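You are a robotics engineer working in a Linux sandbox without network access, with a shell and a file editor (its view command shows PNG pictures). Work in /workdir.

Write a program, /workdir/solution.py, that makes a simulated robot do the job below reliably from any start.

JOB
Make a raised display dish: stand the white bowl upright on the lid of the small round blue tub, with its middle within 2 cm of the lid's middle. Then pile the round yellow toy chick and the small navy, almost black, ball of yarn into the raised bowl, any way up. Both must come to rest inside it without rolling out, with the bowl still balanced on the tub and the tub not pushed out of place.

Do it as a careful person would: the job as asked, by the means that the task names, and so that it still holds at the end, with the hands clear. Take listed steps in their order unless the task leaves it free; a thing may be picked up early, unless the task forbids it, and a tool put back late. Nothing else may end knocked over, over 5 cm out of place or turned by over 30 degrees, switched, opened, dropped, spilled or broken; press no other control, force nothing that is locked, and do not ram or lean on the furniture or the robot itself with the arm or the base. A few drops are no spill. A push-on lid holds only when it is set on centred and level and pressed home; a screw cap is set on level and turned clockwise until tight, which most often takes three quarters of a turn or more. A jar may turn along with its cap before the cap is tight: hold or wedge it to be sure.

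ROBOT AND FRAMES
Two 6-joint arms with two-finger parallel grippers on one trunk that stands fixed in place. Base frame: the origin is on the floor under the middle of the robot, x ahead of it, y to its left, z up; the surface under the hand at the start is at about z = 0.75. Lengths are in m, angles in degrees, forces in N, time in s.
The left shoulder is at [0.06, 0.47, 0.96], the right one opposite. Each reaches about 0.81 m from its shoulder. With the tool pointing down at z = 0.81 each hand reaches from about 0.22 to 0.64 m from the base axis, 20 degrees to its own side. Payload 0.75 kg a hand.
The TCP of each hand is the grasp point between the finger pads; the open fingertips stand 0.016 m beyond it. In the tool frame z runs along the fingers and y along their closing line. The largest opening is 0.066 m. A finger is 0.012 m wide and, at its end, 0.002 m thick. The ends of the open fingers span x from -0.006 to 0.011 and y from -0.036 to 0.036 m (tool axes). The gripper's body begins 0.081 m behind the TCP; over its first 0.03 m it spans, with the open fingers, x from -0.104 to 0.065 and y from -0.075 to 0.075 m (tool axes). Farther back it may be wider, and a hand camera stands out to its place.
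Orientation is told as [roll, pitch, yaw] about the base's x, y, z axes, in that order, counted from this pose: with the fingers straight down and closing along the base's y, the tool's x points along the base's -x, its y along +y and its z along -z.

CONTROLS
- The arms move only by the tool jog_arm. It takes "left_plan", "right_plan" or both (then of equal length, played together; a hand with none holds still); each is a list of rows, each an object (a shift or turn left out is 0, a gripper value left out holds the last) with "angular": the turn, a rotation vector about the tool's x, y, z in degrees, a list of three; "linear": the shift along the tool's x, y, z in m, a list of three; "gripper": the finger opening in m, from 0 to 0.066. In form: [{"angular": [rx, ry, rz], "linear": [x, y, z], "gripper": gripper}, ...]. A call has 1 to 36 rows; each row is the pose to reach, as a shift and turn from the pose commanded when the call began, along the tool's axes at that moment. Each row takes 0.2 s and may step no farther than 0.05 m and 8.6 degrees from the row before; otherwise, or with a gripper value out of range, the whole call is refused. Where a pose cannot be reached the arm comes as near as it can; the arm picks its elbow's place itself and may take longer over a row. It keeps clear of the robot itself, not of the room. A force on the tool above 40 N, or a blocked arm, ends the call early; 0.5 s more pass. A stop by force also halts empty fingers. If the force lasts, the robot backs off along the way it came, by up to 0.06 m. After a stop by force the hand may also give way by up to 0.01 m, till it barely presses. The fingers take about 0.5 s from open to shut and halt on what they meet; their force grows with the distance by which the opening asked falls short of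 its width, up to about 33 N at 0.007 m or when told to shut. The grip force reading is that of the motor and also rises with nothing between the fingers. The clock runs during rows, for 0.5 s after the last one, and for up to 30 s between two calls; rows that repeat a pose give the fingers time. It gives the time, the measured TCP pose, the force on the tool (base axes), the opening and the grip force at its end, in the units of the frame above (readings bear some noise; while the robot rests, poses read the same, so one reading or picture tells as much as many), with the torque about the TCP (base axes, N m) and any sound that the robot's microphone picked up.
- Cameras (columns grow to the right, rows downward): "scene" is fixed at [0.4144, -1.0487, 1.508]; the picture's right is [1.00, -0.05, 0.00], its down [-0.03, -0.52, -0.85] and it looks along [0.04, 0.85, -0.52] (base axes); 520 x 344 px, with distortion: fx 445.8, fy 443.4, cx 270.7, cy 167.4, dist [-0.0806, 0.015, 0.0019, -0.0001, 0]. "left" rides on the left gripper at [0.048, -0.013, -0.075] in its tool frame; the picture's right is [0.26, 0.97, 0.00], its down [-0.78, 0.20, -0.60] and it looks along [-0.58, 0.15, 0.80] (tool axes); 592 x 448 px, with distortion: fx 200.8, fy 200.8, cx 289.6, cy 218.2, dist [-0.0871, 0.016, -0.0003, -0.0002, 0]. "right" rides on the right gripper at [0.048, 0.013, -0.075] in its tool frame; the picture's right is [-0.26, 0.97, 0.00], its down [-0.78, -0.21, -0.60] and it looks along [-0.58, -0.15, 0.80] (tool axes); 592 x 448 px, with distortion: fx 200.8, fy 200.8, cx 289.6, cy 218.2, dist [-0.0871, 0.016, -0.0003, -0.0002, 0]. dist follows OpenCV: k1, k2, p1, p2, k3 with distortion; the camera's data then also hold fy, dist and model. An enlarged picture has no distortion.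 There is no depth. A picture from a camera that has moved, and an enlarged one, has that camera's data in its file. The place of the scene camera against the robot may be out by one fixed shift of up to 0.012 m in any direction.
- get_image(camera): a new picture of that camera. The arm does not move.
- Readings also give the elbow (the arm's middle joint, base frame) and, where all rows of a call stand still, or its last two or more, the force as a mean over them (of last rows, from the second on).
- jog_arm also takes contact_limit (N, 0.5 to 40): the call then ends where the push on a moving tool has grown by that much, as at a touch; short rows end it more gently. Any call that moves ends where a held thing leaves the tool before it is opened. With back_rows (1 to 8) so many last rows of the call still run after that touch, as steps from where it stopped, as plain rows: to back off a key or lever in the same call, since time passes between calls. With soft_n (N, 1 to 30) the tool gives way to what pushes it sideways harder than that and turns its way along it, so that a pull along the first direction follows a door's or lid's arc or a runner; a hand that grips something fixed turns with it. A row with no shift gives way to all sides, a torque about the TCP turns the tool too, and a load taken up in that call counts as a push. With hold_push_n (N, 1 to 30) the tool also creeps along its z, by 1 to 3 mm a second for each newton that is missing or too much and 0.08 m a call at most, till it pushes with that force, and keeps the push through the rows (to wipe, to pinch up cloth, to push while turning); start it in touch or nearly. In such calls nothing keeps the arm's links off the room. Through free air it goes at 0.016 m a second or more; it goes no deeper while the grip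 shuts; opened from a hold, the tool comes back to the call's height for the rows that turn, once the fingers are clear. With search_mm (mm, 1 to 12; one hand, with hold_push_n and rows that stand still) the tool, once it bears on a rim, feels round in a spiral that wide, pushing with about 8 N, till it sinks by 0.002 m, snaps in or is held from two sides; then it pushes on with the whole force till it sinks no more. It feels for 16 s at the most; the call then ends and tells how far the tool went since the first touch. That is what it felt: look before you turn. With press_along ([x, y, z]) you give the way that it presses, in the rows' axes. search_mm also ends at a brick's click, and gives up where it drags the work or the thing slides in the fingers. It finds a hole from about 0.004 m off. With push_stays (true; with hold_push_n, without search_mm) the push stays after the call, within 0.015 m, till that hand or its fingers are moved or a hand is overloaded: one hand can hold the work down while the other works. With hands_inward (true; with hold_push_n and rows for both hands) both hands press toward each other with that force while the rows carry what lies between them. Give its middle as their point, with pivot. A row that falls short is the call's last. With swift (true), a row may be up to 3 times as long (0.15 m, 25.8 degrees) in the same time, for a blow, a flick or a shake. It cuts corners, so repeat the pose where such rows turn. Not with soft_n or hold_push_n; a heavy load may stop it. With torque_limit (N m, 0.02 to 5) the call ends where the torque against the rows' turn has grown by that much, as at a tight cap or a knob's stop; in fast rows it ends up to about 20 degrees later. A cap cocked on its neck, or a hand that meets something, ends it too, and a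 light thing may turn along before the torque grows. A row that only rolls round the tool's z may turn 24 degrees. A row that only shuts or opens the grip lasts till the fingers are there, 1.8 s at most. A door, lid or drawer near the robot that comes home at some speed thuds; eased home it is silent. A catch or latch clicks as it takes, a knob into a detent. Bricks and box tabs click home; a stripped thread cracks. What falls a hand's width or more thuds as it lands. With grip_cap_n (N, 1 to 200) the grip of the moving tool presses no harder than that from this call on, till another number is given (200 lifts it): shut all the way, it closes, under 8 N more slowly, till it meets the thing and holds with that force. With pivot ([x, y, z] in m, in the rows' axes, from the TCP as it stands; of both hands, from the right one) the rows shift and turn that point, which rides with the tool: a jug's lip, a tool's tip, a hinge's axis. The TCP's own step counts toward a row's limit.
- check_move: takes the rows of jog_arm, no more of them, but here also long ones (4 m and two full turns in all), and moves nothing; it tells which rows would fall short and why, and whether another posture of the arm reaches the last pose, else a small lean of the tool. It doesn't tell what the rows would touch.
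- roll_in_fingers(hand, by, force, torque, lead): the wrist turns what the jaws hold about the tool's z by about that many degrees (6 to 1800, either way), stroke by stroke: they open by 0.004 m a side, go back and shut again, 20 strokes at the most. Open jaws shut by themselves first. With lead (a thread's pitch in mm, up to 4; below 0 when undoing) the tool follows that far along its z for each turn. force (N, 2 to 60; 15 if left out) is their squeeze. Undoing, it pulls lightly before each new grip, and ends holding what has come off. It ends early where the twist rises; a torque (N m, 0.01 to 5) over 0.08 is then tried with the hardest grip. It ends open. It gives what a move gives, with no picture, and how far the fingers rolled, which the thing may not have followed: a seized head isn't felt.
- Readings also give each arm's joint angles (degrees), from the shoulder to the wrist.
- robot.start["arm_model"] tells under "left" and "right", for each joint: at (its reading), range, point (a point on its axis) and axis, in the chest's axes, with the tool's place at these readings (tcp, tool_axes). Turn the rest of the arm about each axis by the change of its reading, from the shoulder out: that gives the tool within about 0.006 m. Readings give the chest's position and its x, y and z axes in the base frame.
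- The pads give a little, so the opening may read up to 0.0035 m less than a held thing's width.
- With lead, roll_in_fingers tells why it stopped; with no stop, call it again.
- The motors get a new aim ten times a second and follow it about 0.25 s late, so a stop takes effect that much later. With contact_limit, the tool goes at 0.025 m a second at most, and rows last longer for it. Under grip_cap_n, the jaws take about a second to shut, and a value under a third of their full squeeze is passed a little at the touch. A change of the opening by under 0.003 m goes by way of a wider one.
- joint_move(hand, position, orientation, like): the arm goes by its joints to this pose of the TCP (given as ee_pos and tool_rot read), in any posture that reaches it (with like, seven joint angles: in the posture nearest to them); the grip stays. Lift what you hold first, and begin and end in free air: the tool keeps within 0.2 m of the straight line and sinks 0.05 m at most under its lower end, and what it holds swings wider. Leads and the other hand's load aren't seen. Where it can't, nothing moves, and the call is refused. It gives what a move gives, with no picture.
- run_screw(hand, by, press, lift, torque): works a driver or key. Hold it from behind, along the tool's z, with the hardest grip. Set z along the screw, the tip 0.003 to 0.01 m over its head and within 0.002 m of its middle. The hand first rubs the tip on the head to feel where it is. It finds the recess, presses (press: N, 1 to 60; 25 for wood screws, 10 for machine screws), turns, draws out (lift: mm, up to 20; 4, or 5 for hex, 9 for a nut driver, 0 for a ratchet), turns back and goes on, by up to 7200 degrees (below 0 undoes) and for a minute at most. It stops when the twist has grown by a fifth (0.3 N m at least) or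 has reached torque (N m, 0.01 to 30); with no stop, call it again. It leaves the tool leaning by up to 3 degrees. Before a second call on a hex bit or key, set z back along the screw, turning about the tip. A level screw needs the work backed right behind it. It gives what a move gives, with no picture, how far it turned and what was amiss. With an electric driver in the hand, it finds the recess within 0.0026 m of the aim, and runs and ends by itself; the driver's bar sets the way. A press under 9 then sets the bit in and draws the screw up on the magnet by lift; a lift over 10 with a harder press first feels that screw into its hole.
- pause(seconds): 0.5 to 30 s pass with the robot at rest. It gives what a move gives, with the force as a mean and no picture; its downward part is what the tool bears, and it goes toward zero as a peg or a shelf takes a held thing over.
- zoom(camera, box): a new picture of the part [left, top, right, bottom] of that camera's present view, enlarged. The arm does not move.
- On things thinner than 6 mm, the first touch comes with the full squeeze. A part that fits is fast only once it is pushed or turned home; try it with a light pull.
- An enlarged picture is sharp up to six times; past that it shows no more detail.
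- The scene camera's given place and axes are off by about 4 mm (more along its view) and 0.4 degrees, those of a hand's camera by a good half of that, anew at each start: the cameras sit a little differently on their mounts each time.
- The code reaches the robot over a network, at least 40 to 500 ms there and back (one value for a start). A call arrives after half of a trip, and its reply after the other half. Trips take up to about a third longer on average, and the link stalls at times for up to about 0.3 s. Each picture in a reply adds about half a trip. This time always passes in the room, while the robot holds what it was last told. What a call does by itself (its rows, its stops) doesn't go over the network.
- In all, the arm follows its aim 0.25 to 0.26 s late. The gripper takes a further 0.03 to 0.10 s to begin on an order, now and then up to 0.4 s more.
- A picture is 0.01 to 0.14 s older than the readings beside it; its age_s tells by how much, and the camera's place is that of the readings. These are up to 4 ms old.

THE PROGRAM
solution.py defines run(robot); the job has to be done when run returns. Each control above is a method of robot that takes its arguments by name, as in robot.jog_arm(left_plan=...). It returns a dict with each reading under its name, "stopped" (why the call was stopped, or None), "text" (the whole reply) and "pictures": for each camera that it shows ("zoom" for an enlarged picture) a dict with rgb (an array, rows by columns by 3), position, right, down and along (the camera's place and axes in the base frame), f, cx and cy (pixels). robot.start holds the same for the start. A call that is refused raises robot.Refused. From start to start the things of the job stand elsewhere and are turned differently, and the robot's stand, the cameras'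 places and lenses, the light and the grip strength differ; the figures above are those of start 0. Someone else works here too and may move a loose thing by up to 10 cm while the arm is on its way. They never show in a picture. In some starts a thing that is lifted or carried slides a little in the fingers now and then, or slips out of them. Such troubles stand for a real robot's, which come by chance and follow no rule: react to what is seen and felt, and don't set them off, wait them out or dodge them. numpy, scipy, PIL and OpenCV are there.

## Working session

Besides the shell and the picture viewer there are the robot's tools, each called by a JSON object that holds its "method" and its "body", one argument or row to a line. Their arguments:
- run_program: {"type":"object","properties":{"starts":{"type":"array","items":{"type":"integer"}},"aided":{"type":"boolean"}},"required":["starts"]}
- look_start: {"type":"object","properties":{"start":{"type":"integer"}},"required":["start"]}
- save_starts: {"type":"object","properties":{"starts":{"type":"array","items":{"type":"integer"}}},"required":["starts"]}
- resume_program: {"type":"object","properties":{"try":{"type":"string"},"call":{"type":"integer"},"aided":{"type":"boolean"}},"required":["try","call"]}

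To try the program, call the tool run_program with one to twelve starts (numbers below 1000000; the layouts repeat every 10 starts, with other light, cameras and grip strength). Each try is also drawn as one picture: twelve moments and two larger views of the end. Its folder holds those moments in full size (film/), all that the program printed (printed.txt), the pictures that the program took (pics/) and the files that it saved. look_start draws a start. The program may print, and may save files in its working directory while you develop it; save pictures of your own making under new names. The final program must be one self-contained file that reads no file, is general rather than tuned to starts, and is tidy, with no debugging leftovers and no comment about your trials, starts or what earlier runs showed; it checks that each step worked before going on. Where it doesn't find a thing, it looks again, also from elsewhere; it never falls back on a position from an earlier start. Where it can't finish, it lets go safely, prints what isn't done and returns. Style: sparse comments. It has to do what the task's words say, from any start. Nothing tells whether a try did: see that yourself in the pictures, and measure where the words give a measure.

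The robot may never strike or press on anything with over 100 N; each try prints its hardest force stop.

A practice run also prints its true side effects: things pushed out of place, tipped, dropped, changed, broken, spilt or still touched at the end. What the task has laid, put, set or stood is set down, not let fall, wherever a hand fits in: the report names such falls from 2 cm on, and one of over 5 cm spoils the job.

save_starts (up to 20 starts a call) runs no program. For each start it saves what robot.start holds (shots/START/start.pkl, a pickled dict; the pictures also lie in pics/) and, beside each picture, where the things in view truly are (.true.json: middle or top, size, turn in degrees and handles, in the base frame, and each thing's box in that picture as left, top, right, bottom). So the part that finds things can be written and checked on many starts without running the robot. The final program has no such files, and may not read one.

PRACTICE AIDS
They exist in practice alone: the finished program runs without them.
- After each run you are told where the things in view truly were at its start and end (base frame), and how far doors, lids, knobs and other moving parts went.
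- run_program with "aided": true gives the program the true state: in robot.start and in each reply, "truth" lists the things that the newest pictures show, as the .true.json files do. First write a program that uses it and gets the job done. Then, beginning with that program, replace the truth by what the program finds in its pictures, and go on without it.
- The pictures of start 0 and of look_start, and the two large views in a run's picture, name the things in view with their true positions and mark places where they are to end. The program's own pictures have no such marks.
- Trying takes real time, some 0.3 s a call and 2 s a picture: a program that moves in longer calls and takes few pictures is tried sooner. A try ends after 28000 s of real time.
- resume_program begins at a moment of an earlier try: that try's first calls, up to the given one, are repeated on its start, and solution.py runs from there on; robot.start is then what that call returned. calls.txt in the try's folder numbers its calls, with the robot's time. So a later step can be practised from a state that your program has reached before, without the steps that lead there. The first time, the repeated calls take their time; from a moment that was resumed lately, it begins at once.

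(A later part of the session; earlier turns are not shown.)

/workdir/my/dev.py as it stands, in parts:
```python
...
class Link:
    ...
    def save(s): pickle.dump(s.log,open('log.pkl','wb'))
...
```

View /workdir/runs/025_start212/film.png

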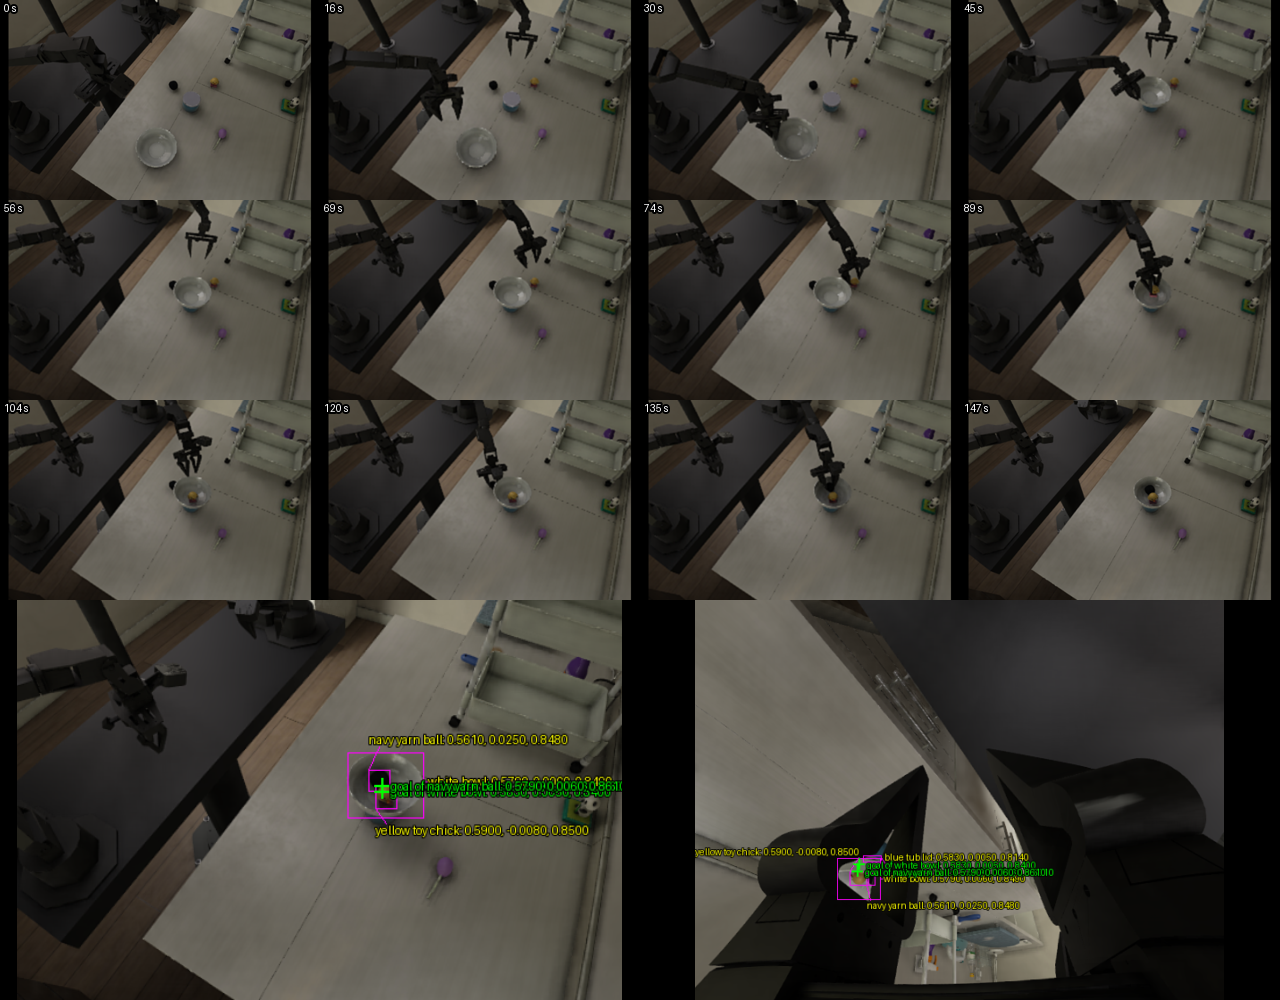

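View /workdir/runs/025_start216/film.png

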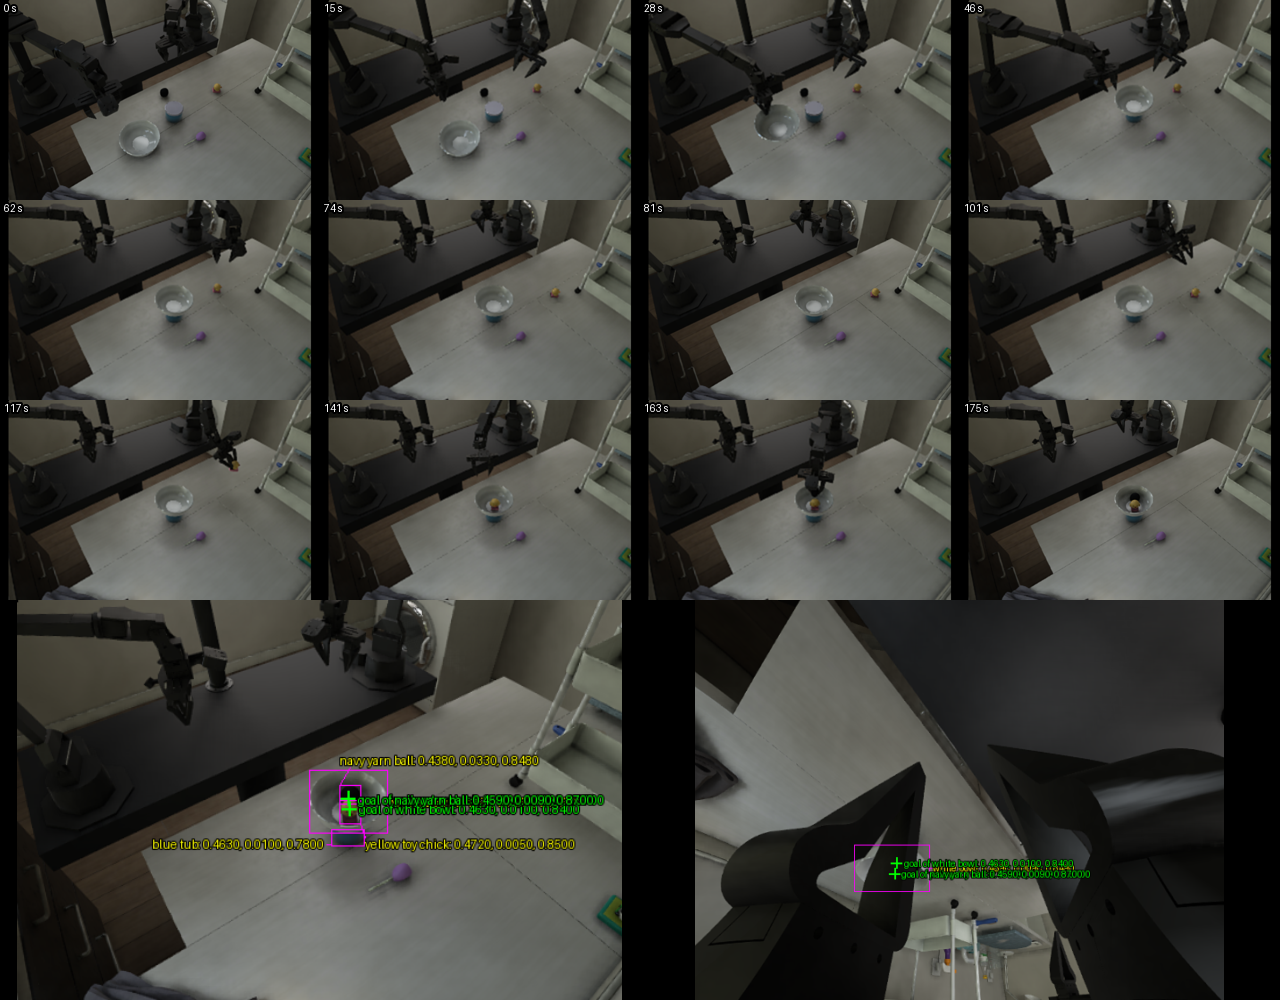

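```bash
cd /workdir && ls runs/025_start212 runs/025_start212/pics | head -80; cut -c1-200 runs/025_start212/calls.txt | tail -25; echo; cut -c1-160 runs/025_start216/calls.txt | sed -n 22,55p; ls runs/025_start216/pics
```

```text
runs/025_start212:
calls.txt
film
film.png
pics
printed.txt
solution.py

runs/025_start212/pics:
000_left.json
000_left.png
000_right.json
000_right.png
000_scene.json
000_scene.png
004_left.json
004_left.png
008_right.json
008_right.png
010_right.json
010_right.png
013_right.json
013_right.png
017_left.json
017_left.png
018_right.json
018_right.png
020_right.json
020_right.png
023_left.json
023_left.png
024_right.json
024_right.png
026_right.json
026_right.png
032_right.json
032_right.png
035_left.json
035_left.png
036_zoom.json
036_zoom.png
042_left.json
042_left.png
044_left.json
044_left.png
047_left.json
047_left.png
050_left.json
050_left.png
054_left.json
054_left.png
061_left.json
061_left.png
068_left.json
068_left.png
070_left.json
070_left.png
072_left.json
072_left.png
076_left.json
076_left.png
080_left.json
080_left.png
086_left.json
086_left.png
090_zoom.json
090_zoom.png
46 96.8 s jog_arm
47 97.1 s get_image
48 104.5 s jog_arm
49 107.6 s jog_arm
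50 109.7 s jog_arm
51 111.9 s jog_arm
52 112.1 s get_image
53 114.3 s jog_arm
54 114.5 s get_image
55 117.0 s jog_arm
56 117.3 s get_image
57 120.3 s jog_arm
58 122.2 s jog_arm
59 122.5 s get_image
60 127.9 s jog_arm
61 129.8 s jog_arm
62 130.1 s get_image
63 132.5 s jog_arm
64 134.8 s jog_arm
65 137.2 s jog_arm
66 139.8 s jog_arm
67 140.0 s get_image
68 141.8 s jog_arm
69 146.2 s jog_arm
70 146.4 s zoom

22 41.2 s jog_arm
23 43.9 s jog_arm
24 46.3 s jog_arm
25 46.5 s get_image
26 48.0 s jog_arm
27 52.3 s jog_arm
28 52.4 s get_image
29 52.7 s zoom
30 57.0 s jog_arm
31 61.7 s jog_arm
32 63.5 s jog_arm
33 63.7 s get_image
34 65.8 s jog_arm
35 65.9 s get_image
36 68.3 s jog_arm
37 69.9 s jog_arm
38 73.6 s jog_arm
39 77.5 s jog_arm
40 77.7 s get_image
41 81.3 s jog_arm
42 81.4 s get_image
43 86.0 s jog_arm
44 86.2 s get_image
45 89.7 s jog_arm
46 101.3 s jog_arm
47 103.4 s jog_arm
48 103.6 s get_image
49 105.7 s jog_arm
50 105.9 s get_image
51 108.2 s jog_arm
52 108.4 s get_image
53 111.2 s jog_arm
54 113.4 s jog_arm
55 113.6 s get_image
000_left.json
000_left.png
000_right.json
000_right.png
000_scene.json
000_scene.png
004_left.json
004_left.png
008_right.json
008_right.png
010_right.json
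010_right.png
013_right.json
013_right.png
017_left.json
017_left.png
018_right.json
018_right.png
020_right.json
020_right.png
023_left.json
023_left.png
024_right.json
024_right.png
026_right.json
026_right.png
032_right.json
032_right.png
036_left.json
036_left.png
037_zoom.json
037_zoom.png
042_left.json
042_left.png
044_left.json
044_left.png
051_left.json
051_left.png
054_scene.json
054_scene.png
056_left.json
056_left.png
062_left.json
062_left.png
064_left.json
064_left.png
067_left.json
067_left.png
070_left.json
070_left.png
074_left.json
074_left.png
082_left.json
082_left.png
088_left.json
088_left.png
090_left.json
090_left.png
092_left.json
092_left.png
096_left.json
096_left.png
099_left.json
099_left.png
105_left.json
105_left.png
109_zoom.json
109_zoom.png
```

```bash
cd /workdir && python3 -c "
from PIL import Image
fs=['runs/025_start216/pics/042_left.png','runs/025_start216/pics/044_left.png','runs/025_start212/pics/080_left.png','runs/025_start212/pics/086_left.png']
im=Image.new('RGB',(1184,896))
for i,f in enumerate(fs): im.paste(Image.open(f).convert('RGB'),((i%2)*592,(i//2)*448))
im.save('my/check_025.png')
import numpy as np
d={210:((.56,.014),(.557,.015),(.557,.015)),211:((.355,.099),(.356,.106),(.356,.105)),212:((.579,.006),(.583,.005),(.583,.005)),213:((.364,.004),(.361,.005),(.36,.005)),214:((.438,-.022),(.44,-.013),(.44,-.013)),215:((.569,-.043),(.562,-.034),(.562,-.035)),216:((.459,.009),(.463,.01),(.463,.009)),217:((.497,-.125),(.503,-.122),(.503,-.122)),218:((.412,-.044),(.401,-.043),(.399,-.046)),219:((.571,-.043),(.566,-.049),(.566,-.049))}
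for k,(b,t,t0) in d.items(): print(k, round(1000*np.hypot(*np.subtract(b,t)),1), round(1000*np.hypot(*np.subtract(t,t0)),1))
"; cmp solution.py runs/025_start212/solution.py && cmp solution.py runs/024_start200/solution.py && echo unchanged
```

```text
210 3.2 0.0
211 7.1 1.0
212 4.1 0.0
213 3.2 1.0
214 9.2 0.0
215 11.4 1.0
216 4.1 1.0
217 6.7 0.0
218 11.0 3.6
219 7.8 0.0
unchanged
```

View /workdir/my/check_025.png

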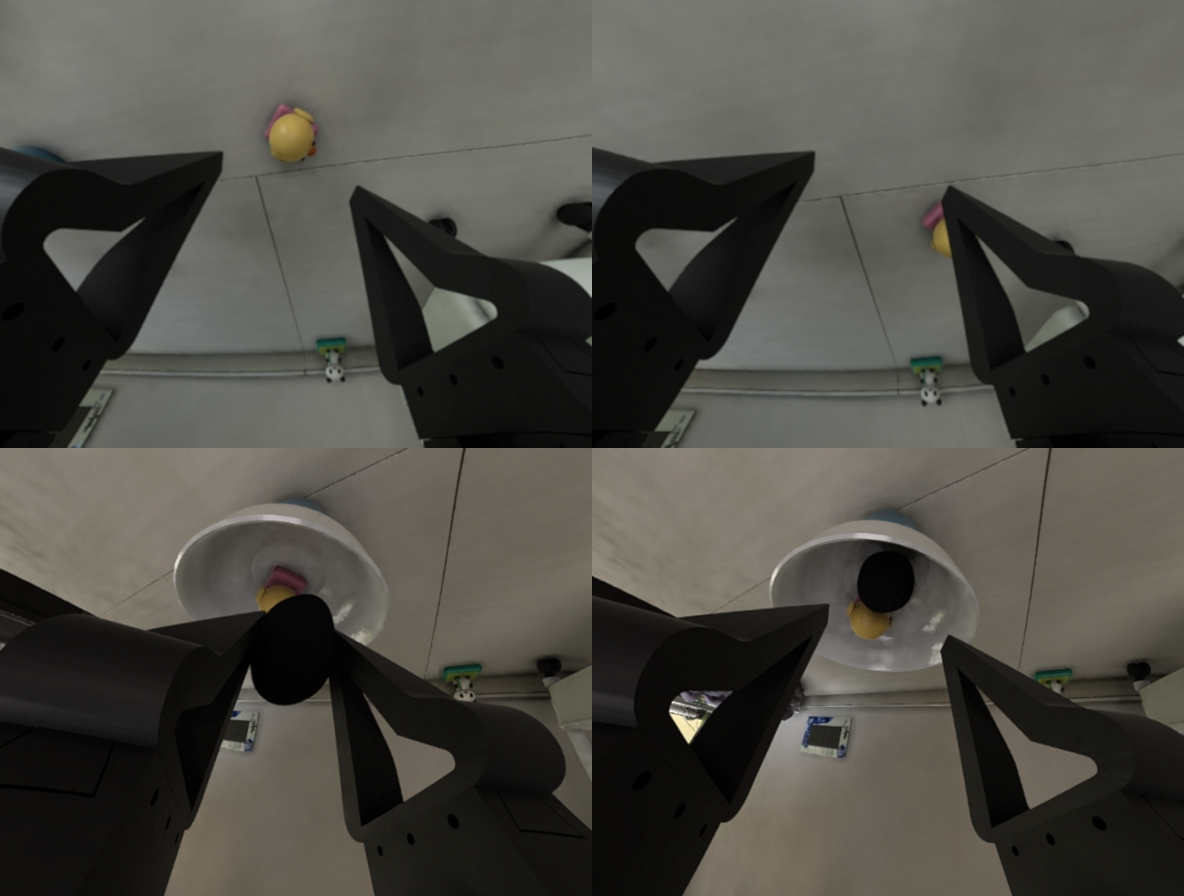

